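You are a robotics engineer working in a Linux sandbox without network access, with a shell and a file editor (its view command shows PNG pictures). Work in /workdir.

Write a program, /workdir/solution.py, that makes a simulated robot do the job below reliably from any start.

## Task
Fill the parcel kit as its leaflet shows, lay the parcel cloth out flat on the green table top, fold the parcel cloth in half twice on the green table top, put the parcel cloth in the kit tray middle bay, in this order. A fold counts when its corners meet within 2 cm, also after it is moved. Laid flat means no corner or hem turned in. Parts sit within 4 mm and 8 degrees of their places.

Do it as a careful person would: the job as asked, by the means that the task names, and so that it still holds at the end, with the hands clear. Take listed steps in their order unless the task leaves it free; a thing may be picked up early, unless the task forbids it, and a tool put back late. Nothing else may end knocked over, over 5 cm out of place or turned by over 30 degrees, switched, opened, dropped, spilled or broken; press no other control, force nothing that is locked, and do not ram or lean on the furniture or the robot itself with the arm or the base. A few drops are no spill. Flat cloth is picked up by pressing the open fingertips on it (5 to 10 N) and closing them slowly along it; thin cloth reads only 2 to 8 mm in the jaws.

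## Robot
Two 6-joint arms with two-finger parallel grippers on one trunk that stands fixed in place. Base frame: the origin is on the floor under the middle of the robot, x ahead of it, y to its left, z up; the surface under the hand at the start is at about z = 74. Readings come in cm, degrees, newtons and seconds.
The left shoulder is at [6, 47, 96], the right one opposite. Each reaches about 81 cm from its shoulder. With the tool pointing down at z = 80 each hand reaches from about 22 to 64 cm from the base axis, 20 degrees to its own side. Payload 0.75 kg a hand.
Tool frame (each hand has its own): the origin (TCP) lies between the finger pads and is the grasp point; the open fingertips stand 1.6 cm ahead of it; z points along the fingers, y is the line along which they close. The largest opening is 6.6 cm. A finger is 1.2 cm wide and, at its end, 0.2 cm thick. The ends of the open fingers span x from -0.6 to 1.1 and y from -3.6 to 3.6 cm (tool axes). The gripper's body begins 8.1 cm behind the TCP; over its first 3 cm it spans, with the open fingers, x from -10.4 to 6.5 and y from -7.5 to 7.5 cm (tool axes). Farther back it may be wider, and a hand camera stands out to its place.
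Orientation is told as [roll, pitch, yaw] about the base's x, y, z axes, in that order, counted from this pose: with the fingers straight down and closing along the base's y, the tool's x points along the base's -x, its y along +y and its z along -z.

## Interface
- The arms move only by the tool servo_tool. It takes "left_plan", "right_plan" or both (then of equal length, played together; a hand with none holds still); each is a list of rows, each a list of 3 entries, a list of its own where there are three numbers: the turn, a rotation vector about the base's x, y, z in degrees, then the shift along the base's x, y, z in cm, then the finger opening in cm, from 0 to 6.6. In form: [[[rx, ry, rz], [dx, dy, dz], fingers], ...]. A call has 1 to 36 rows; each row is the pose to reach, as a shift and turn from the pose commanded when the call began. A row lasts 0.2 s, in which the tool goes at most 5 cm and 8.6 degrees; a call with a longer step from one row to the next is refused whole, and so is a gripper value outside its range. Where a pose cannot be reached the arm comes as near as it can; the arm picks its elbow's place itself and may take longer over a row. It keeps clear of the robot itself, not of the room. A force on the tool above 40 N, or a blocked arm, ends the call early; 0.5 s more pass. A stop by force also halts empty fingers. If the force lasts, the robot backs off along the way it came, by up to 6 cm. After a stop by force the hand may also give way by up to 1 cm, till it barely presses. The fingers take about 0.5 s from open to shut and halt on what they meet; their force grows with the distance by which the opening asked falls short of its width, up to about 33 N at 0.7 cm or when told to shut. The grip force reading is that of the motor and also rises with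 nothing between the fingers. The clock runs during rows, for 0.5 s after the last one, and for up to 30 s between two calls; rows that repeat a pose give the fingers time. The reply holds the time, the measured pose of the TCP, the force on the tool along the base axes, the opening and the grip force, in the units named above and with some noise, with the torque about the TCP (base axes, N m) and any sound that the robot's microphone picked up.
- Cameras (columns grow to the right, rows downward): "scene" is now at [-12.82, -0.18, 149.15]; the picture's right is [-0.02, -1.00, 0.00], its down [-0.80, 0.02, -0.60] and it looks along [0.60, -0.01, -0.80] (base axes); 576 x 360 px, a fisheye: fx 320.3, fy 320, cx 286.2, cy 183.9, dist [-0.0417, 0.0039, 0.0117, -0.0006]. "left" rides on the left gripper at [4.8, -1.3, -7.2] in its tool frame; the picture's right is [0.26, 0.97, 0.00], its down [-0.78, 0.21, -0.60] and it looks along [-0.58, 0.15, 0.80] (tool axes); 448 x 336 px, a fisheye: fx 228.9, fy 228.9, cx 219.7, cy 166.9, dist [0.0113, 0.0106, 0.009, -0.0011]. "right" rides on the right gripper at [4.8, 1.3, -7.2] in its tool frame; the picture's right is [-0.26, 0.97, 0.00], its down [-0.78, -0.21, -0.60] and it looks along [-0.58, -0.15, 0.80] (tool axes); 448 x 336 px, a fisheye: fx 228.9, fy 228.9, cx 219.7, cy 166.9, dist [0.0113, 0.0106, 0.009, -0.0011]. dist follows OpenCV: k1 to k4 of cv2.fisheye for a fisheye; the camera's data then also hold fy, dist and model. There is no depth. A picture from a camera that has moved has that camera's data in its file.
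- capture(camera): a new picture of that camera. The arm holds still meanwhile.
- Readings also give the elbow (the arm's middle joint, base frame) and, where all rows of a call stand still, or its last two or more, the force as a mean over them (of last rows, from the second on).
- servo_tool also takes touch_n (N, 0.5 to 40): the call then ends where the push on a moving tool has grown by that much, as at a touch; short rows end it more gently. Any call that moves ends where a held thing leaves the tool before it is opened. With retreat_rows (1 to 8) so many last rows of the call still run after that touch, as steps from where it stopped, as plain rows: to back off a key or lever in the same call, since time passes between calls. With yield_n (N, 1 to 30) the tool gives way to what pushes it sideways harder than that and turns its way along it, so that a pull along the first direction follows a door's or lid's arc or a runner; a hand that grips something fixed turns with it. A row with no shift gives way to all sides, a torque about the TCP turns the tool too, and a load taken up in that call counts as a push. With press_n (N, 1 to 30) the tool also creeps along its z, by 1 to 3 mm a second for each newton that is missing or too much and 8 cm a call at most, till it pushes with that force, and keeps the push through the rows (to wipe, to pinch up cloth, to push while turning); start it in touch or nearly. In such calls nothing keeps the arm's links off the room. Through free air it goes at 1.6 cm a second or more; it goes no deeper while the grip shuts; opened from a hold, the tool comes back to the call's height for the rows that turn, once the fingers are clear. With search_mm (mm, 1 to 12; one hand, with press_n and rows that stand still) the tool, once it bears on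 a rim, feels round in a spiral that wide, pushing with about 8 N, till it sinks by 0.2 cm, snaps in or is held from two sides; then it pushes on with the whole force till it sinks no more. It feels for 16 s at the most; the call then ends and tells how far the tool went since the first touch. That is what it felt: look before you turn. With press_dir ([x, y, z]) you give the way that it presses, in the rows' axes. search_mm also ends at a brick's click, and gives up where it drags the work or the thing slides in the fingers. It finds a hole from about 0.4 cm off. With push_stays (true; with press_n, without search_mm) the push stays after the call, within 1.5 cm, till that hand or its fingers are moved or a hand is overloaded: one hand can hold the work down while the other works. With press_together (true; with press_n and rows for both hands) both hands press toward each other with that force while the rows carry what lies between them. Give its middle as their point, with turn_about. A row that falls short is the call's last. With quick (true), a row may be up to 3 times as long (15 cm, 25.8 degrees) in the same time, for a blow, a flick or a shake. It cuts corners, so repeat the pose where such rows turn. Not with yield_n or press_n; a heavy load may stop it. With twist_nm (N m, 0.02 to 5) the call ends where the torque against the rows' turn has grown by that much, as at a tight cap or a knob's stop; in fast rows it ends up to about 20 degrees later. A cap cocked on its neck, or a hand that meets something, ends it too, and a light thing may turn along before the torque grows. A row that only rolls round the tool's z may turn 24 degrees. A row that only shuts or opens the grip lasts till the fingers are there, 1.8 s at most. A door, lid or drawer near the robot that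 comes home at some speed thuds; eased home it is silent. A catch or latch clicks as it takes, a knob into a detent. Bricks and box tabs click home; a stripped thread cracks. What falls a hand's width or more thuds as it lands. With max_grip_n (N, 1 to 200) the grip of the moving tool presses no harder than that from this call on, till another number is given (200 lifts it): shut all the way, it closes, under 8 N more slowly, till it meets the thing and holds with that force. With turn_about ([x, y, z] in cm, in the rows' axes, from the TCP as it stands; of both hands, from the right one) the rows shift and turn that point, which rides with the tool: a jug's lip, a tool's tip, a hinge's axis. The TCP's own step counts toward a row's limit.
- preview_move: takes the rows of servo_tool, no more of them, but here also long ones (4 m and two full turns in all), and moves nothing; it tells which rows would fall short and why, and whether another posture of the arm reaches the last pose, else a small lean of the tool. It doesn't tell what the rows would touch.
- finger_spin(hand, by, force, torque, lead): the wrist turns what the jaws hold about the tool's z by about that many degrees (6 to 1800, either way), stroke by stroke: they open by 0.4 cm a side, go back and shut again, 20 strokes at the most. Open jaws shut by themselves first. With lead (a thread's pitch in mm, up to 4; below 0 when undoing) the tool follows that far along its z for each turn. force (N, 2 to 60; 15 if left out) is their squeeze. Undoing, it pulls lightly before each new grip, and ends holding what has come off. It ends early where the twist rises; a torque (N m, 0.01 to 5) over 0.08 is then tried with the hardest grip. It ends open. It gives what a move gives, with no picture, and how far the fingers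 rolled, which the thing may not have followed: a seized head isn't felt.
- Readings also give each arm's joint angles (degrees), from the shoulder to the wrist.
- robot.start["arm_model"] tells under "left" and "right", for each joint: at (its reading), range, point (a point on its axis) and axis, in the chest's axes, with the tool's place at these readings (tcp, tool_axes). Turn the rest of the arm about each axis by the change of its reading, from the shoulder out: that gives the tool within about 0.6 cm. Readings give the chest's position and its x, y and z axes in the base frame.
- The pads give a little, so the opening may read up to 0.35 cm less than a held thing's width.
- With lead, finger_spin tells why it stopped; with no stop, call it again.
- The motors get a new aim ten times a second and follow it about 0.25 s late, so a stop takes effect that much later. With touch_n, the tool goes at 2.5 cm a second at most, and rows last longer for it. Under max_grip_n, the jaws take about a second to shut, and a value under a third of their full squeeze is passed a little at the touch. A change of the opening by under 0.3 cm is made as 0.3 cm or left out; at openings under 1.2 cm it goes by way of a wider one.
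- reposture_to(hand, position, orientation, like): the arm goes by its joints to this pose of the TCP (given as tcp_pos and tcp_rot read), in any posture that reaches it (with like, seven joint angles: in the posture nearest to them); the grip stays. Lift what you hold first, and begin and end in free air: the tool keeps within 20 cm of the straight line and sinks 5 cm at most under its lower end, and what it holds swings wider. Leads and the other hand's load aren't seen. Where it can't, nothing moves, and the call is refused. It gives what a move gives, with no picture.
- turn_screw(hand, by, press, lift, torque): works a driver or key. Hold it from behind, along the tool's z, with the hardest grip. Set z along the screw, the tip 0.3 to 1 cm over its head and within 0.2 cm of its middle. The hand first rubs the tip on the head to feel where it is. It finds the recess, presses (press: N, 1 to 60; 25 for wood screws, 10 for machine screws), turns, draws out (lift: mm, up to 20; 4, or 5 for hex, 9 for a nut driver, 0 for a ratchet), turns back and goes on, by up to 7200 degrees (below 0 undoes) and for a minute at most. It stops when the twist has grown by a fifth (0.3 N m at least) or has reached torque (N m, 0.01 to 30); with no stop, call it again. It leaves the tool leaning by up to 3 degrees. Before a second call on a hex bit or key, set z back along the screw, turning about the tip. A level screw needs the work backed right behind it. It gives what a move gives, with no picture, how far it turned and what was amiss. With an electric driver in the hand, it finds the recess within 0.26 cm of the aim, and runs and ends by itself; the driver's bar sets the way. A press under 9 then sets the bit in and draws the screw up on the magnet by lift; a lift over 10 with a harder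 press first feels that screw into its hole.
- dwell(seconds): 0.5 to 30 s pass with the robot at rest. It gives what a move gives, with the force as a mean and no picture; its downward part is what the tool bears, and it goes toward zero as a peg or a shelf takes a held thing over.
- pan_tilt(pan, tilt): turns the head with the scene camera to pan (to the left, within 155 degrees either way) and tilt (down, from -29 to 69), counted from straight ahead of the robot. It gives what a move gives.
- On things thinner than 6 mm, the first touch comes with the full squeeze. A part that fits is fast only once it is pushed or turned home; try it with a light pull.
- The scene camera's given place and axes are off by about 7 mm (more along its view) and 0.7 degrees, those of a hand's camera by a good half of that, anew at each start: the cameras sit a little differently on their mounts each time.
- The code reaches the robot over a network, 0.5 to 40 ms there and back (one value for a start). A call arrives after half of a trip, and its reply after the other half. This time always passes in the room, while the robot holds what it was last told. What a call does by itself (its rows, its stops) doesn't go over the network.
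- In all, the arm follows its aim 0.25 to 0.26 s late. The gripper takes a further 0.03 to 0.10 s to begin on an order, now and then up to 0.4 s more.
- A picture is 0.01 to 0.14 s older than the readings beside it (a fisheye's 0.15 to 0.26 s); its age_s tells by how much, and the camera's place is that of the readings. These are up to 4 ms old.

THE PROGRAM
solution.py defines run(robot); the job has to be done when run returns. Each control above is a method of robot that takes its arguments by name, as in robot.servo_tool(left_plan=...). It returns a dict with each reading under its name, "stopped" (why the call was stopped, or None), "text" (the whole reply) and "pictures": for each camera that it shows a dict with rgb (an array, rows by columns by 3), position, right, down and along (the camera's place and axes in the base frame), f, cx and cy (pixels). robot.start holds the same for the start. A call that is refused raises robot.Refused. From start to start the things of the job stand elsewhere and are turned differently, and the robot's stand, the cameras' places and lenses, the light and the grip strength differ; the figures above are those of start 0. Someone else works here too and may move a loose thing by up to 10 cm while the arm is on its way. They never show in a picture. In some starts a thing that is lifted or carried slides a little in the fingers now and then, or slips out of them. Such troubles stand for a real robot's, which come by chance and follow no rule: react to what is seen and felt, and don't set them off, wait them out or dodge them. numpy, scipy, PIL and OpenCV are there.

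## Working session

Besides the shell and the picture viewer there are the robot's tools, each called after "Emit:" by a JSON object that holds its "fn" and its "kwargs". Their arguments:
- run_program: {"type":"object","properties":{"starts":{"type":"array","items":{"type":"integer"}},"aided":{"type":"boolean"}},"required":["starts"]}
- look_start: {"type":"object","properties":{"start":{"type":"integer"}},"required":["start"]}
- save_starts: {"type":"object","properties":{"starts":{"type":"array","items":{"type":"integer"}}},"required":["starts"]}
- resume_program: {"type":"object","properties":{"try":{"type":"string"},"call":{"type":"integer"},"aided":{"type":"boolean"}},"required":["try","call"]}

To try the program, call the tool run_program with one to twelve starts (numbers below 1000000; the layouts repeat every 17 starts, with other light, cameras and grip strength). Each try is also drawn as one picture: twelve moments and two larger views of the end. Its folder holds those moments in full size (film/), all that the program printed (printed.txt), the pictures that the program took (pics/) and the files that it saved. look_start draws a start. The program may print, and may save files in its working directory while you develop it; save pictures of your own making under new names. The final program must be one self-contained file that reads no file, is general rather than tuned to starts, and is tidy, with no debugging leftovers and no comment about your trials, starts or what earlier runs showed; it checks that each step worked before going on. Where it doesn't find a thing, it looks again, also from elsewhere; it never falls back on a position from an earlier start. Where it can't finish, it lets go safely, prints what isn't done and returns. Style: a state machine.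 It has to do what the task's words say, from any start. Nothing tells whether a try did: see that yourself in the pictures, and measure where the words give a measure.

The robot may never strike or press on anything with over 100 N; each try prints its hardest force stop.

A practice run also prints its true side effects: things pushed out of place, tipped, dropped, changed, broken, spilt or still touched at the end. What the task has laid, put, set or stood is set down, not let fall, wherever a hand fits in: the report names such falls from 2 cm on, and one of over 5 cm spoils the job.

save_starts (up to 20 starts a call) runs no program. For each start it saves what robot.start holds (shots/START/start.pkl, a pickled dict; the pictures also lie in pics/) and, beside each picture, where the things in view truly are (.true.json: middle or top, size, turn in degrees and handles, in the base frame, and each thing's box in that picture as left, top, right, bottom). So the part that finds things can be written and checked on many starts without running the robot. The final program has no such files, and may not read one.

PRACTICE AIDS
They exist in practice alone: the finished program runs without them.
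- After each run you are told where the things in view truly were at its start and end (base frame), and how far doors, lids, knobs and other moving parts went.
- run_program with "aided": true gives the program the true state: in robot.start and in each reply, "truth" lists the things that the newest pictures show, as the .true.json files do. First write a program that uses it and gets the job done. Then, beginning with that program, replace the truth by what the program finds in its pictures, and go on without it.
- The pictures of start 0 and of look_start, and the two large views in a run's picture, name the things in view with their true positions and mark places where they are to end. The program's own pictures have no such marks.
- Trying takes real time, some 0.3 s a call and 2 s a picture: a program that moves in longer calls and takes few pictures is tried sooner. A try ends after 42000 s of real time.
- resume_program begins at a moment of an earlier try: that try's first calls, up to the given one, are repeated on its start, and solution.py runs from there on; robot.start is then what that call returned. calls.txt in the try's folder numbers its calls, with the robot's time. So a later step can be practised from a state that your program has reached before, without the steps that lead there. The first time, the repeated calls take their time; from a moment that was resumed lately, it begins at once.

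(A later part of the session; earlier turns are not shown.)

```bash
cd /workdir && wc -l src/*.py && cat src/h_cloth.py
```

```text
   326 src/a_base.py
   568 src/b_vision.py
    58 src/c_calib.py
   305 src/d_rig.py
   275 src/e_find.py
   143 src/e_outline.py
   542 src/f_kit.py
   325 src/g_cloth.py
   482 src/h_cloth.py
   151 src/z_job.py
  3175 total
# ---------------------------------------------------------------- laying out, folding and stowing the cloth

class Cloth:
    """Spreads the cloth by its corners, folds it twice, and lays it in the tray.

    It is folded from far to near, then from right to left, so its four corners end at the near left.
    """

    SIZES = ((LONG, SHORT), (SHORT, LONG / 2), (LONG / 2, SHORT / 2))
    BACKS, SIDES = (X, -Y), (Y, -X)
    DUTIES = ("the cloth is not laid flat", "its first fold is not made", "its second fold is not made",
              "it is not in the middle bay")

    def __init__(self, rig, finder):
        self.rig, self.finder = rig, finder
        self.hands = Hands(rig, finder.cloth)
        self.outline = self.expected = None
        self.lengthwise = self.tail = self.opposite = None
        self.rounds = self.folds = self.misses = self.stage = 0

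    @property
    def board(self):
        """Where the leaflet begins, behind the place for the cloth."""
        return apply(self.finder.leaflet.T, [[0, -LEAFLET.WIDTH / 2, 0], [0, 8, 0]])[:, 0].min()

    @property
    def wall(self):
        """Where the tray begins, to the right of the place for the cloth."""
        return apply(self.finder.tray.T, TRAY.pieces()[0])[:, 1].max()

    # ------------------------------------------------------------ looking

    def picture(self, arm=None):
        view = self.rig.picture(arm)
        for thing in (self.finder.leaflet, self.finder.tray):
            for piece in thing.shape.pieces():
                view.hide(apply(thing.T, piece), 2)
        dbg.view(self, view)  # DBG
        return view

    def seen(self, *views):
        return Outline(views, self.finder.front)

    def look(self):
        """Looks at the cloth from both sides, and again wherever its border was hidden."""
        rig, finder = self.rig, self.finder
        points, self.expected = self.expected, None
        for arm in rig.arms:
            arm.grip = OPEN
        if points is None:
            rig.park(*rig.arms)
            finder.overview()
            points = self.seen(self.picture()).rim[::10]
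        middle, views = points.mean(0), []
        wanted = {arm: points[np.sign(arm.shoulder[1]) * (points - middle)[:, 1] > -3] for arm in rig.arms}
        for distance in (36, 30, 38):
            goals = {arm: rig.viewpoint(arm, on_table((own.min(0) + own.max(0)) / 2), distance,
                                        pitches=(-15, -30, -45, 0), points=on_table(own)) for arm, own in wanted.items()}
            goals = {arm: T for arm, T in goals.items() if T is not None}
            crowded = len(goals) == 2 and apart(*(arm.balls(T, OPEN) for arm, T in goals.items())) < 4
            for group in [{arm: T} for arm, T in goals.items()] if crowded else [goals]:
                rig.go_all(({rig.other(arm): rig.other(arm).park for arm in group} if crowded else {}) | group)
                views += [self.picture(arm) for arm in group]
            scene = self.picture()
            self.outline = self.seen(scene, *views)
            hidden = self.outline.rim[~self.outline.sure]
            if len(hidden) < 12:
                break
            hidden = hidden[norm(hidden - hidden[len(hidden) // 2]) < 15]
            wanted = {min(rig.arms, key=lambda arm: norm(arm.shoulder[:2] - hidden.mean(0))): hidden}
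        finder.cloth.shape, finder.cloth.T = Heap(self.outline.chart, self.outline.mask), np.eye(4)
        dbg.outline(self, [scene] + views)  # DBG

    def approach(self, grabs, poses):
        """Brings the hands over their pinches, makes sure that the cloth still lies as it did, and gives what they see."""
        self.hands.hover({arm: shifted(T, -grabs[arm].draw) for arm, T in poses.items()},
                         {arm: grab.opening for arm, grab in grabs.items()})
        now = self.seen(*map(self.picture, grabs))
        inner = cv2.erode(np.uint8(self.outline.mask), np.ones((7, 7))) > 0
        gone = (inner & (now.seen > 0) & (now.values < 0.2)).sum() * Outline.STEP ** 2
        log('gone', gone)  # DBG
        if gone > 15:
            raise Retry("the cloth has been moved")
        return now

    def left_behind(self, arm, ear):
        """Whether a layer still lies at an ear that this hand has lifted."""
        view = self.picture(arm)
        points = ear.start + mesh(np.linspace(-0.5, 2, 8), np.linspace(-0.5, 2, 8)) @ (ear.along, ear.across)
        share = (sample(view.covered(), view.pixel(points)) * view.sees(points)).mean()
        log('behind', share, view.sees(points).mean()); dbg.shots(self, 'peek'); share = dbg.behind(ear.tip, self.folds, share)  # DBG
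        return share > 0.3

    def inspect(self):
        """Tells the step that the cloth is ready for."""
        self.look()
        margins = ((1.2, 2.4), (2.2, 3.5), (2.8, 3.5))[self.folds]
        fault = self.outline.fault(self.SIZES[self.folds], *margins, self.folds == 0)
        if fault and self.folds and dbg.V.get('go on'): log('FAULT', fault); fault = None  # DBG
        if fault:
            print(f"the cloth is not {'folded well' if self.folds else 'flat'} yet: {fault}")
            self.folds = self.misses = 0
        self.stage = 0 if fault else self.folds + 1
        return "spread" if fault else "fold" if self.folds < 2 else "stow"

    # ------------------------------------------------------------ spreading

    def pairs(self):
        """Pairs of corners, the most promising first."""
        found = []
        for a, b in itertools.combinations(self.outline.corners()[:7], 2):
            line = b.point - a.point
            value = (0.12 + a.score) * (0.12 + b.score)
            if max(abs(wrap(a.inward - heading(line))), abs(wrap(b.inward - heading(-line)))) < 25:
                value *= 0.35
            elif self.outline.hem(a.point, b.point) > 0.85 and norm(line) > 22:
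                value *= 5 if norm(line) > 36 else 2.5
            if self.lengthwise is not None and abs(wrap(heading(line) - self.lengthwise, 180)) < 20:
                value *= 3
            if self.opposite is not None:
                held = sum(norm(self.opposite - c.point).min() < 8 for c in (a, b))
                value *= 0.05 if held != 1 else 4 if norm(line) > 35 else 1
            if self.tail is not None:
                value *= 1.25 ** sum((c.point - self.outline.middle) @ self.tail > 4 for c in (a, b))
            if 17 < norm(line) < LONG + 2.5:
                found.append((value, a, b))
        return sorted(found, key=lambda entry: -entry[0])

    @staticmethod
    def corner_grab(corner):
< truncated lines 183-291 >
...     grab.spins = np.zeros(len(grab.stops))
            options.append((hands.ease(arm, grab) / 3 - 3 * unit(corner.point - middle) @ lead - corner.score, arm, grab))
        for _, arm, grab in sorted(options, key=lambda entry: entry[0])[:6]:
            plan = hands.plan({arm: grab})[1]
            if plan:
                log('fetch', arm.name, grab.point, grab.stops[-1])  # DBG
                self.approach({arm: grab}, plan[0])
                hands.take({arm: grab}, plan[0], {arm: 0.12})
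                self.finder.cloth.T = self.lengthwise = self.tail = self.opposite = None
                hands.carry(plan[1:], 2.5)
                hands.release([arm])
                return "inspect"
        raise Retry("no hand reaches the cloth")

    def put_down(self):
        """After a mishap: lowers what the hands still hold onto the middle of the table, and frees them."""
        rig, hands = self.rig, self.hands
        arms, self.expected = hands.holding, None
        for arm in rig.arms:
            if arm not in arms:
                rig.fingers({arm: max(arm.width, 3.0)})
                rig.rise(arm)
        if len(arms) == 1:
            rig.park(rig.other(arms[0]))
        tips = np.array([apply(arm.tcp, PAD) for arm in arms])
        if arms and (tips[:, 2].max() > TABLE + 4 or tips[:, 1].max() < self.wall):
            middle, height = tips.mean(0), tips[:, 2].max() - TABLE
            offsets = (tips - middle) * (1, 1, 0)
            offsets *= 15 / max(15, norm(offsets[0]))
            lifts = [on_table(middle, 36), on_table((38, 2), 36)] * int(middle[1] < self.wall + 5)
            for x, y in ((29, 6), (33, 9), (27, 0), (36, 3)):
                way = np.array((lifts or [on_table((42, y), min(height, 36))])
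                               + [on_table((x + 7, y), min(height, 36) / 2 + 1), on_table((x, y), 1)])
                plan = hands.onward({arm: way + offset for arm, offset in zip(arms, offsets)})
                if plan:
                    hands.carry(plan)
                    break
            self.lengthwise = self.tail = self.opposite = None
        if arms:
            hands.release(arms)

    # ------------------------------------------------------------ folding

    def ears(self, tips, along, angles):
        """Each hand's ear at the two corners of an end, from which the cloth lies along; the left hand's come first."""
        across = unit(tips[0] - tips[1])
        along = np.cross(across, Z) * np.sign(np.cross(across, Z) @ along)
        if self.folds and dbg.V.get('single') and angles[1] is None: return {self.rig.left: Ear(tips[0], along, -across, 0, (1.1, dbg.V['single']))}  # DBG
        return {arm: Ear(tip, along, inward, angle, [(0.8, 1.1)[self.folds]] * 2)
                for arm, tip, inward, angle in zip(self.rig.arms, tips, (-across, across), angles)}

    def fold_grabs(self, tips, angles, tail):
        """The grabs that lift the corners at tips, draw the other end to tail, and carry the corners over to it."""
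        back, length = self.BACKS[self.folds], self.SIZES[self.folds][0]
        opening = min(OPEN, dbg.V.get('openings', (4.4, 5.5))[self.folds] + 0.5 * self.misses)
        ears, targets, grabs = self.ears(tips, -back, angles), self.ears(tail, back, angles), {}
        for arm, ear in ears.items():
            grab, end = ear.pinch(opening), targets[arm].at(opening)
            hem = (end - targets[arm].tip) @ back
            free = length / 2 - hem
            way = np.array([(free + 0.3, free + 0.16 * (length - hem)), (free + 0.3, free + 0.7), (5.5, 6.5)])
            grab.stops = np.vstack([grab.shut + 3 * ear.along + 6 * Z, end + way @ (back, Z)])
            grab.spins = wrap(heading(-targets[arm].way) - grab.closing) * np.array([0.25, 0.5, 0.5, 0.5])
            grab.landing, grabs[arm] = targets[arm].brush(opening, 2 + 2 * self.folds), grab
        return grabs

    def fold_ways(self):
        """Ways to fold, each with what speaks against it: the corners to lift, their ears' angles, the tail's place."""
        quad, back, side = self.outline.quad(), self.BACKS[self.folds], self.SIDES[self.folds]
        sides, (length, width) = np.roll(quad, -1, 0) - quad, self.SIZES[self.folds]
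        for k in range(4):
            tip = self.outline.tip(quad[k], unit(sides[k]), -unit(sides[k - 1]), 5, 1.8)
            quad[k] = quad[k] if tip is None else tip
        order = np.argsort(-quad @ back)
        tips, start = np.array(sorted(quad[order[:2]], key=lambda tip: -tip @ side)), quad[order[2:]].mean(0)
        if abs(norm(tips[0] - tips[1]) - width) > 4 or abs(unit(tips[0] - tips[1]) @ back) > 0.4:
            return
        if self.folds:
            places = [(start[0], y) for y in (6, 3, 9, 0) if y - length / 2 > self.wall + 2]
        else:
            places = [(max(x, start[0] + 1), start[1]) for x in (29.5, 27.5, 31.5)]
        ends = np.outer((0.5, -0.5), min(width, norm(tips[0] - tips[1])) * side)
        if self.folds and dbg.V.get('single'): yield 0, tips, (0, None), np.array(sorted(quad[order[2:]], key=lambda tip: -tip @ side)); return  # DBG
        angles = dbg.V.get('angles', ((45, 25, 0), (0, 20)))[self.folds]
        for choice in itertools.product(enumerate(angles), enumerate(angles), enumerate(places)):
            ranks, (left, right, place) = zip(*choice)
            yield np.dot(ranks, (2.5, 2.5, 1.2)), tips, (left, right), on_table(place) + ends

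    def corner_near(self, views, guess, along, across, reach):
        """The corner with edges in these directions that the views show within reach of a guess; else nan."""
        try:
            now = Outline(views, self.finder.front, guess)
        except Retry:
            return guess * np.nan
        rim = on_table(now.rim[now.sure & (norm(now.rim - guess[:2]) < reach)])
        point = rim[(rim @ (along + across)).argmin()] if len(rim) else guess
        tip = now.tip(point, along, across, 4.5, 1.2)
        log('corner', guess[:2], point[:2], tip)  # DBG
        return tip if tip is not None and norm(tip - point) < 1.5 else guess * np.nan

    def tail_corners(self, guesses, reach):
        """The tail's corners, near these guesses, while the hands hold up the other end; and how many are seen."""
        arms, back, across = self.hands.holding, self.BACKS[self.folds], unit(guesses[0] - guesses[1])
        away = np.mean([apply(arm.tcp, PAD) for arm in arms], 0) - guesses.mean(0)
        hem = guesses + away - (away @ across) * across
        sheet = np.vstack([hem - 1.5 * back, hem + 2.5 * back, hem + 2.5 * Z])
        views = [self.picture(arm) for arm in (*arms, None)]
        for view in views:
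            view.hide(np.vstack([sheet, on_table(sheet)]), 2)
        moves = np.array([self.corner_near(views, guess, back, inward, reach)
                          for guess, inward in zip(guesses, (-across, across))]) - guesses
        dbg.status('tail'); [dbg.snap('tail%d' % k, v, [guesses + np.nan_to_num(moves)]) for k, v in enumerate(views)]  # DBG
        known = np.isfinite(moves).all(1, keepdims=True)
        return guesses + np.where(known, moves, np.nansum(moves, 0)), known.sum()

    def fold(self):
        """Lifts one end by its corners, draws the other within reach of both hands, and lays the corners on its corners."""
        rig, hands, back, best = self.rig, self.hands, self.BACKS[self.folds], (np.inf,)
        for drawback, *way in sorted(self.fold_ways(), key=lambda way: way[0]):
            if best[0] > drawback + 5:
                cost, plan = hands.plan(self.fold_grabs(*way))
                log('fold way', way[0][:, :2].round(1).tolist(), way[1], way[2].mean(0)[:2], cost)  # DBG
                best = min(best, (cost + drawback, plan, *way), key=lambda entry: entry[0])
        if len(best) == 1:
            print("the hands do not reach an end of the cloth")
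            self.folds = 0
            return "spread"
        _, plan, tips, angles, tail = best
        log('fold plan', angles, tail.mean(0)[:2], [list(p.values()) for p in (plan[0], plan[-1])])  # DBG
        planned = self.fold_grabs(tips, angles, tail)
        now = self.approach(planned, plan[0])
        for k, ear in enumerate(self.ears(tips, -back, angles).values()):
            tip = now.tip(ear.tip, ear.along, ear.across, 4, 1.2)
            log('hover tip', tips[k][:2], tip)  # DBG
            tips[k] = tips[k] if tip is None else tip
        dbg.status('before fold')  # DBG
        ears, grabs = self.ears(tips, -back, angles), self.fold_grabs(tips, angles, tail)
        poses = {arm: shifted(T, grabs[arm].shut - planned[arm].shut) for arm, T in plan[0].items()}
        hands.take(grabs, poses, {rig.left: (0.12, 0.3)[self.folds], rig.right: 0.12}, 10 + self.folds)
        pads = {arm: contact(T) for arm, T in poses.items()}
        wider = {arm: (grabs[arm].opening - planned[arm].opening) * ear.way for arm, ear in ears.items()}
        stops = [{arm: shifted(T, wider[arm]) @ pose(PAD - pads[arm]) for arm, T in stop.items()} for stop in plan[1:-1]]
        hands.carry(stops[:1])
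        if self.folds and self.left_behind(rig.left, ears[rig.left]):
            return self.put_back(grabs, {arm: shifted(T, wider[arm]) for arm, T in poses.items()})
        self.finder.cloth.T = None
        hands.carry(stops[1:3], 1.6)
        tips = self.near_tail(tail, stops[3])
        brushes = {arm: ear.brush(grabs[arm].opening - 0.2, 2 + 2 * self.folds)
                   for arm, ear in self.ears(tips, back, angles).items()}
        plan = hands.onward(dict.fromkeys(brushes, ()), brushes)
        log('close', tips[:, :2].round(2).tolist(), plan and list(plan[-1].values()))  # DBG
        if not plan:
            raise Retry("the hands do not reach the corners of the tail")
        hands.flip(brushes, plan[0], pads)
        self.smooth(tips, angles)
        self.folds, self.misses = self.folds + 1, 0
        return "inspect"

    def near_tail(self, tail, stop):
        """Carries the held end on to this stop just short of the tail, and gives the tail's corners."""
        tips, seen = self.tail_corners(tail, 6)
        self.hands.carry([{arm: shifted(T, (tips - tail).mean(0)) for arm, T in stop.items()}], 1.5, free=True)
        tips, again = self.tail_corners(tips, 2.5 if seen else 6)
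        if not seen + again or abs(norm(tips[0] - tips[1]) - self.SIZES[self.folds][1]) > 2.5:
            raise Retry("the corners of the tail are not seen")
        return tips

    def smooth(self, tips, angles):
        """Wipes the corners and the hem that have been laid over onto these tips."""
        back, length = self.BACKS[self.folds], self.SIZES[self.folds][0]
        if angles[1] is None: self.hands.wipe([self.ears(tips, back, angles)[self.rig.left].wipe()]); angles = (30, 30); self.hands.wipe([e.wipe(7.3) for e in self.ears(tips, back, angles).values()])  # DBG
        ears = self.ears(tips, back, angles).values()
        self.hands.wipe([ear.wipe() for ear in ears])
        if not self.folds:
            self.hands.wipe([Ear(ear.tip, ear.along, ear.across, 0, (0.8, 12)).wipe() for ear in ears])
        self.expect(tips.mean(0) + length / 4 * back, length / 2 * back, tips[0] - tips[1])

    def put_back(self, grabs, poses):
        """Undoes pinches that have left a layer behind."""
        print("a layer of the cloth was left behind")
        self.hands.lay(grabs, [poses])
        self.expected, self.misses = self.outline.rim[::10], self.misses + 1
        return "inspect"

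    # ------------------------------------------------------------ stowing

    def stow(self):
        """Takes the packet with one finger on its four corners, which keeps them together, and trails it into the bay."""
        rig, hands, finder, arm = self.rig, self.hands, self.finder, self.rig.right
        quad = self.outline.quad()
        finder.follow(finder.tray, rig.picture())
        k = (quad @ sum(self.BACKS)).argmin()
        corner, middle = quad[k], quad.mean(0)
        across, along = unit(np.array(sorted((quad[k - 1] - corner, quad[k - 3] - corner), key=norm)))
        angles = dbg.V.get('stow', (40, 15, 70))
        options = []
        for number, sense in itertools.product(range(len(angles)), (1, -1)):
            ear = Ear(corner, along, across, angles[(self.misses + number) % len(angles)], (1.6, 1.6))
            grab = ear.pinch(OPEN, -1)
            swivel = wrap(heading(sense * finder.tray.T[:, 0]) - heading(along))
            R, away = turn(2, swivel), unit(middle - grab.shut)
            hang = ((quad - ear.at(OPEN)) @ away).max()
            place = apply(finder.tray.T, (TRAY.FLOOR + 0.2) * Z) + R @ (grab.point - middle)
            grab.landing = Grab(place, grab.closing + swivel, OPEN, R @ grab.draw)
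            way = trailing(grab.landing.shut, R @ away, hang, 4)
            high = [on_table(point, hang + 14) for point in (middle, (middle + way[0]) / 2, way[0])]
            grab.stops = np.array([grab.shut + 6 * away + 8 * Z, grab.shut + 7 * away + (hang + 5) * Z, *high, *way])
            grab.spins = swivel * np.r_[0, 0, 0.2, 0.6, np.ones(len(way) + 1)]
            cost, plan = hands.plan({arm: grab})
            log('stow way', number, sense, cost)  # DBG
            options.append((cost + 6 * number + abs(swivel) / 180, plan, {arm: grab}, ear))
        _, plan, grabs, ear = min(options, key=lambda entry: entry[0])
        if not plan:
            raise Retry("the right hand cannot take the packet to the tray")
        log('stow', corner, grabs[arm].point, grabs[arm].closing, [plan[0][arm], plan[-1][arm]])  # DBG
        self.approach(grabs, plan[0])
        hands.take(grabs, plan[0], {arm: 0.4}, 12)
        hands.carry(plan[1:2])
        if self.left_behind(arm, ear):
            return self.put_back(grabs, plan[0])
        finder.cloth.T = None
        hands.carry(plan[2:7])
        dbg.shots(self, 'hanging')  # DBG
        hands.lay({arm: grabs[arm].landing}, plan[7:])
        return "check"

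    def check(self):
        """Looks whether the packet lies in the middle bay, inside its walls."""
        rig, tray = self.rig, self.finder.tray
        floor = apply(tray.T, mesh(np.linspace(-7, 7, 15), np.linspace(-5, 5, 11), [TRAY.FLOOR + 1]))
        walls = apply(tray.T, TRAY.lines[np.abs(TRAY.lines[:, 1]) < 10, :3])
        goal = rig.viewpoint(rig.right, pos(tray.T), 28, pitches=(-30, -15, -45, 0), points=walls)
        if goal is not None:
            rig.go(rig.right, goal)
        view = rig.picture(rig.right)
        filled, covered = ((sample(view.share("cloth", "white", "tinted"), view.pixel(points)) > 0.5)[view.sees(points)]
                           for points in (floor, walls))
        log('check', filled.sum(), len(filled), covered.sum(), len(covered)); dbg.view(self, view, 'check'); dbg.status('stowed')  # DBG
        if filled.sum() < 0.4 * len(filled) + 1:
            raise Retry("the packet is not in the middle bay")
        self.stage = len(self.DUTIES)
        return "finish"
```

```bash
cd /workdir && cat src/g_cloth.py
```

```text
# ---------------------------------------------------------------- handling cloth

LEANS = np.array([np.zeros(3)] + [angle * axis for angle in (12, 24, 36, 48) for axis in ring(12)])
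LEANED = np.array([rot(lean) for lean in LEANS])


def trailing(end, away, length, drag, slack=0.0):
    """Stops that lay hanging cloth down so that it trails from just short of end in the direction away.

    Its tail is dragged a little; the slack is piled up halfway along.
    """
    shares, piled = np.array([[1.0, 1.0, 0.75, 0.5, 0.5, 0.25, 0.1], [1, 1, 1, 1, 0, 0, 0]])[..., None]
    length -= slack
    stops = (end + ((length + drag) * shares - 0.09 * length * np.sin(np.pi * shares)) * away
             + (length * shares + slack * piled + 0.7) * Z)
    stops[0] += 2.5 * Z
    return stops


def upright_yaw(T):
    return heading(swing(T[:3, 2], -Z) @ T[:3, 1]) - 90


def contact(T):
    """The point of the shut fingertips that bears on the table at this pose, in the tool's axes."""
    return PAD - 0.85 * np.clip(T[..., 2, :1] / 0.2, -1, 1) * X


class Grab:
    """A pinch: the open fingertips stand about a point, and the hand moves on by its draw while they shut.

    They close along a heading, give or take the slack; the hand heels over as much as the draw slopes.
    The cloth is then carried through the stops (places for the fingertips, with the hand's spins about
    the vertical) to the landing, a pinch that is undone.
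    """

    def __init__(self, point, closing, opening, draw=np.zeros(3), slack=0):
        self.point, self.closing, self.opening, self.draw, self.slack = point, closing, opening, draw, slack
        self.stops, self.spins, self.landing = (), (), None

    @property
    def shut(self):
        return self.point + self.draw

    def attitudes(self, yaw):
        """The orientations of the tool that serve at this yaw, and their costs."""
        pitches = np.arange(-48, 49, 4)
        return swing(self.draw * (1, 1, 0), self.draw) @ tool(yaw, pitches), (pitches / 28) ** 2

    def widen(self, by):
        """Opens it wider, on the side to which the hand draws; tells how far that moves the shut fingers."""
        by = min(by, OPEN - self.opening)
        shift = by / 2 * unit(self.draw)
        self.point, self.draw, self.opening = self.point + shift, self.draw + shift, self.opening + by
        return 2 * shift


class Brush(Grab):
    """A landing above the cloth, for which the hand may lean any way that keeps the following finger low."""

    def attitudes(self, yaw):
        R = LEANED @ tool(yaw)
        return R, (norm(LEANS) / 28) ** 2 + 12 * np.maximum(0, R[:, :, 2] @ unit(self.draw))


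class Ear:
    """A corner whose edges run along and across, with a line that leads into the cloth from so far inside them."""

    PIN = 4.3

    def __init__(self, tip, along, across, angle, margins):
        self.tip, self.along, self.across = tip, along, across
        self.start = tip + np.dot(margins, (along, across))
        self.way = turn(2, angle)[:2, 0] @ (along, across)

    def at(self, depth):
        return self.start + depth * self.way

    def pinch(self, opening, sense=1):
        """Gathers the ear towards the inner finger, or with sense -1 the cloth towards the outer one."""
        return Grab(self.at(opening / 2), heading(self.way), opening, sense * opening / 2 * self.way)

    def brush(self, depth, layers):
        """Lets go of a pleat at this depth, just above so many layers, and pushes it over outward."""
        gap = 1.8 + 0.2 * layers
        end = self.PIN - OPEN + gap / 2
        return Brush(self.at(end) + dbg.V.get('skim', 0.38) * layers * Z, heading(self.way), gap, (depth - end) * self.way)

    def wipe(self, depth=PIN):
        """Undoing this pinch pins the cloth with the inner finger, and sweeps the outer one lightly over the ear."""
        return Grab(self.at(depth - OPEN / 2), heading(self.way), OPEN, OPEN / 2 * (self.way - dbg.V.get('heel', 0.026) * Z))


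class Hands:
    """Pinches cloth with one hand or both, carries it and lays it down."""

    def __init__(self, rig, cloth):
        self.rig, self.cloth = rig, cloth

    @property
    def holding(self):
        return [arm for arm in self.rig.arms if arm.grip == 0 and not arm.load and arm.width > 0.07]

    # ------------------------------------------------------------ planning

    def stances(self, arm, point, yaw):
        """Poses and costs for holding the fingertips at a point."""
        R = LEANED @ tool(yaw)
        poses = pose(point - R @ PAD, R)
        return poses, (norm(LEANS) / 30) ** 2 + self.rig.effort(arm, poses, poses, 1.5, [self.cloth])

    def footings(self, arm, grab, yaw):
        """For each yaw about this one: that yaw, and poses and costs for the shut fingers."""
        for off in range(-grab.slack, grab.slack + 1, 15):
            R, costs = grab.attitudes(yaw + off)
            poses = pose(grab.point, R) @ pose(-contact(R))
            poses[:, 2, 3] += grab.point[2] - lowest_tip(poses, grab.opening)
            efforts = self.rig.effort(arm, poses, shifted(poses, 5 * Z), grab.opening, [self.cloth])
            if grab.draw.any():
                poses = shifted(poses, grab.draw)
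                efforts = np.maximum(efforts, self.rig.effort(arm, poses, poses, 1.5, [self.cloth]))
            yield yaw + off, poses, costs + (off / 25) ** 2 + efforts

    def pinches(self, arm, grab):
        return [entry for flip in (-90, 90) for entry in self.footings(arm, grab, grab.closing + flip)
                if np.isfinite(entry[2]).any()]

    def landings(self, arm, grab, yaw):
        """Poses and costs for undoing this pinch, for a hand that comes with about this yaw."""
        _, poses, costs = zip(*self.footings(arm, grab, yaw + wrap(grab.closing + 90 - yaw, 180)))
        return np.concatenate(poses), np.concatenate(costs)

    def ease(self, arm, grab):
        return min((costs.min() for _, _, costs in self.pinches(arm, grab)), default=np.inf)

    def courses(self, arm, grab):
        """For each yaw at which the hand can pinch: the poses and costs at the pinch, each stop and the landing."""
        for yaw, poses, costs in self.pinches(arm, grab):
            last = [self.landings(arm, grab.landing, yaw + grab.spins[-1])] if grab.landing else []
            course = [(poses, costs)]
            for stop, spin in zip(grab.stops, grab.spins):
                if all(np.isfinite(costs).any() for _, costs in course + last):
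                    course.append(self.stances(arm, stop, yaw + spin))
            if all(np.isfinite(costs).any() for _, costs in course + last):
                yield course + last

    def together(self, choices, before):
        """The cheapest cost and poses, one of each hand's choices, that keep the hands apart."""
        ranked = []
        for arm, (poses, costs) in choices.items():
            if before:
                jumps = np.abs(arm.ik(poses)[0] - arm.ik(before[arm])[0]).max(1)
                costs = np.where(jumps < 150, costs + norm(poses[:, :3, 2] - before[arm][:3, 2]), np.inf)
            best = np.argsort(costs)[:min(28, np.isfinite(costs).sum())]
            centres, radii = arm.balls(poses[best], 2.5)
            ranked.append([(costs[k], poses[k], (own, radii)) for k, own in zip(best, centres)])
        for entries in sorted(itertools.product(*ranked), key=lambda entries: sum(e[0] for e in entries)):
            if len(entries) == 1 or apart(entries[0][2], entries[1][2]) > 2.0:
                return sum(e[0] for e in entries), {arm: e[1] for arm, e in zip(choices, entries)}
        return np.inf, None

    def plan(self, grabs):
        """The cost, and the hands' poses at the pinch, each stop and the landing."""
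        def least(courses):
            return sum(costs.min() * (0.2 if k else 1) for course in courses for k, (_, costs) in enumerate(course))

        best = (np.inf, None)
        options = itertools.product(*(list(self.courses(arm, grab)) for arm, grab in grabs.items()))
        for courses in sorted(options, key=least)[:25]:
            total, plan = 0, []
            for choices in zip(*courses):
                if max(total, least(courses)) < best[0]:
                    cost, poses = self.together(dict(zip(grabs, choices)), plan and plan[-1])
                    total += cost * (0.2 if plan else 1)
                    plan.append(poses)
            if len(plan) == len(courses[0]) and total < best[0]:
                best = (total, plan)
        return best

    def onward(self, stops, landings=None):
        """The poses that take the hands on through these stops, and to their landings; None if there are none."""
        yaws = {arm: upright_yaw(arm.tcp) for arm in stops}
        steps = [{arm: self.stances(arm, point, yaws[arm]) for arm, point in zip(stops, points)}
                 for points in zip(*stops.values())]
        if landings:
            steps.append({arm: self.landings(arm, grab, yaws[arm]) for arm, grab in landings.items()})
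        plan = [{arm: arm.tcp for arm in stops}]
        for choices in steps:
            plan.append(self.together(choices, plan[-1])[1])
            if not plan[-1]:
                return None
        return plan[1:]

    # ------------------------------------------------------------ moving

    def staging(self, arm, T, away):
        """A pose in free air, farther from the other hand, from which the tool glides to T."""
        poses = np.array([shifted(T, 1.5 * away + back * unit(arm.shoulder - pos(T)) + up * Z)
                          for back, up in ((5, 3), (5, 8), (2.5, 8), (0, 8))] + [T])
        ways = np.array([shifted(T, share * (pos(poses) - pos(T))) for share in (1, 0.7, 0.4)])
        gaps = self.rig.clearance(arm, ways.reshape(-1, 4, 4), alone=True).reshape(3, -1) + [[0], [0.5], [1]]
        return poses[np.where(arm.ik(poses)[1] > 0, np.minimum(gaps.min(0), 2.0), -np.inf).argmax()]

    def hover(self, poses, openings):
        """Brings the hands over these poses, and parks a hand that has none."""
        for arm, opening in openings.items():
            arm.grip = opening
        above = {arm: shifted(T, 5 * Z) for arm, T in poses.items()}
        goals = {arm: arm.park for arm in self.rig.arms if norm(pos(arm.tcp) - pos(arm.park)) > 3} | above
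        crowded = len(above) == 2 and apart(*(arm.balls(T, OPEN) for arm, T in above.items())) < 7
        if crowded:
            middle = np.mean([pos(T) for T in above.values()], 0)
            goals = {arm: self.staging(arm, T, unit(pos(T) - middle)) for arm, T in above.items()}
        self.rig.go_all(goals)
        if crowded:
            self.rig.glide({arm: [T] for arm, T in above.items()})

    def press(self, poses, force):
        """Presses the fingertips down at these poses; gives the poses at which they bear."""
        def push(poses):
            self.rig.must({arm: np.array([arm.pressing(arm.ik(T)[0], share * force) for share in (0, 0.4, 0.8, 1)])
                           for arm, T in poses.items()}, free=False, cloth="pressed")

        self.rig.glide({arm: [shifted(T, 0.3 * Z)] for arm, T in poses.items()}, 0.6, free=False, cloth="held")
        push(poses)
        gaps = {arm: arm.tcp[2, 3] - T[2, 3] for arm, T in poses.items()}
        others = {arm: shifted(poses[arm], (gap - 0.1 * (gap > 0)) * Z) for arm, gap in gaps.items() if abs(gap - 0.05) > 0.25}
        if others:
            push(others)
        log('pressed', [(pos(a.tcp) - pos(T), a.force, a.tcp[2, 1] * 57, a.tcp[2, 0] * 57) for a, T in poses.items()])  # DBG
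        return poses | others

    def stroke(self, poses, moves, openings, force):
        """Presses the fingertips down and draws them along, while they slowly go to these openings."""
        poses = self.press(poses, force)
        rows = int(max(abs(openings[arm] - arm.width) for arm in poses) / 0.35) + 1
        shares = np.linspace(0, 1, rows + 1)[1:, None]
        paths = {arm: np.array([arm.pressing(q, force) for q in arm.ik(shifted(T, shares * moves[arm]))[0]])
                 for arm, T in poses.items()}
        self.rig.must(paths, free=False, openings=openings, cloth="pressed", max_grip_n=200)
        log('stroked', [(pos(a.tcp) - pos(T) - moves[a], a.force, a.width) for a, T in poses.items()])  # DBG

    def lift(self, arms, height):
        """Raises the fingertips to this height, whether or not the pleats stay in them."""
        self.rig.glide({arm: [shifted(arm.tcp, (TABLE + height - lowest_tip(arm.tcp)) * Z)] for arm in arms},
                       0.9, free=False, cloth="held")

    def take(self, grabs, poses, least, force=9):
        """Pinches until each hand holds cloth of at least its given thickness."""
        for attempt in range(4):
            starts = {arm: shifted(T, -grabs[arm].draw) for arm, T in poses.items()}
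            self.rig.glide({arm: [shifted(T, Z)] for arm, T in starts.items()})
            self.stroke(starts, {arm: grabs[arm].draw for arm in poses}, dict.fromkeys(poses, 0), force + attempt)
            self.lift(poses, 2.0)
            log('lifted', attempt, [(a.name, grabs[a].opening, a.width) for a in poses]); dbg.shots(self, 'pinched')  # DBG
            poses = {arm: T for arm, T in poses.items() if arm.width < (least[arm] if attempt < 2 else 0.07)}
            if not poses:
                return
            if any(grabs[arm].draw.any() for arm in poses):
                self.undo(grabs, poses)
            poses = {arm: shifted(T, grabs[arm].widen(0.5)) for arm, T in poses.items()}
            self.rig.fingers({arm: grabs[arm].opening for arm in poses})
        raise Retry("a pinch caught no cloth")

    def carry(self, plan, step=2.0, free=False):
        if not plan:
            raise Retry("the hands cannot carry the cloth that way")
        self.rig.glide({arm: [poses[arm] for poses in plan] for arm in plan[0]}, step, free=free, cloth="held")
        if len(self.holding) < len(plan[0]):
            raise Retry("the cloth has left the fingers")

    def stretch(self, poses):
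        """Draws the hands apart along y until the cloth holds them back; tells how far apart they are then."""
        left, right = self.rig.arms
        for _ in range(22):
            poses = {left: shifted(poses[left], 0.8 * Y), right: shifted(poses[right], -0.8 * Y)}
            self.carry([poses], 1.0)
            span = norm(apply(left.tcp, PAD) - apply(right.tcp, PAD))
            if (poses[left] - poses[right] - left.tcp + right.tcp)[1, 3] > 0.6 or span > 41:
                break
        return span

    def undo(self, grabs, poses):
        """Opens the fingers while they press, which smooths the cloth between them."""
        self.stroke(poses, {arm: -grabs[arm].draw for arm in poses}, {arm: grabs[arm].opening for arm in poses}, 6)
        self.lift(poses, 1.8)

    def lay(self, grabs, plan):
        """Carries the cloth along the plan, undoes the pinches at its end, and draws the hands back."""
        self.carry(plan and plan[:-1] + [{arm: shifted(T, up * Z) for arm, T in plan[-1].items()} for up in (2.4, 0.9)], 1.7)
        dbg.shots(self, 'landing')  # DBG
        if dbg.V.get('plain stow') and len(grabs) == 1: (a, T), = plan[-1].items(); self.rig.must({a: a.line(a.tcp, shifted(T, 0.9 * Z - grabs[a].draw * .4), .5)}, free=False, openings={a: 2.6}, cloth='held'); return self.rig.glide({a: [shifted(a.tcp, 9 * Z)]})  # DBG
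        self.undo(grabs, plan[-1])
        self.rig.glide({arm: [shifted(arm.tcp, 7 * Z)] for arm in grabs})

    def flip(self, brushes, poses, pads):
        """Lets go of the pleats, which these points of the fingertips hold, and brushes them over."""
        landings = {arm: shifted(T, (brushes[arm].shut - apply(T, pads[arm])) * (1, 1, 0)) for arm, T in poses.items()}
        self.carry([{arm: shifted(T, 1.5 * Z) for arm, T in landings.items()}, landings], 1.2)
        log('landed', [pos(a.tcp) - pos(T) for a, T in landings.items()]); dbg.shots(self, 'landing')  # DBG
        self.rig.fingers({arm: brush.opening for arm, brush in brushes.items()}, step=0.8)
        dbg.shots(self, 'opened')  # DBG
        self.rig.glide({arm: [shifted(T, -brushes[arm].draw)] for arm, T in poses.items()}, 0.7, free=False, cloth="held")
        self.lift(poses, 7.0)
        dbg.shots(self, 'skimmed')  # DBG

    def wipe(self, wipes):
        """Makes one wipe or two: at once if the first suits the left hand and the second the right, else in turn."""
        groups = [dict(zip(self.rig.arms, wipes))]
        if len(wipes) < 2 or self.plan(groups[0])[0] > 4:
            groups = [{min(self.rig.arms, key=lambda arm: self.ease(arm, wipe) + norm(pos(arm.tcp) - wipe.point) / 30): wipe}
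                      for wipe in wipes]
        for group in groups:
            plan = self.plan(group)[1]
            log('wipe', [a.name for a in group], plan and list(plan[0].values()))  # DBG
            if plan:
                self.hover(plan[0], dict.fromkeys(group, 0))
                self.undo(group, plan[0])
                self.lift(group, 7.0)
                dbg.shots(self, 'wiped')  # DBG

    def release(self, arms):
        self.rig.fingers({arm: 4.0 for arm in arms}, step=1.5)
        self.rig.glide({arm: [shifted(arm.tcp, 2 * Z), shifted(arm.tcp, 9 * Z)] for arm in arms}, 1.8)
```

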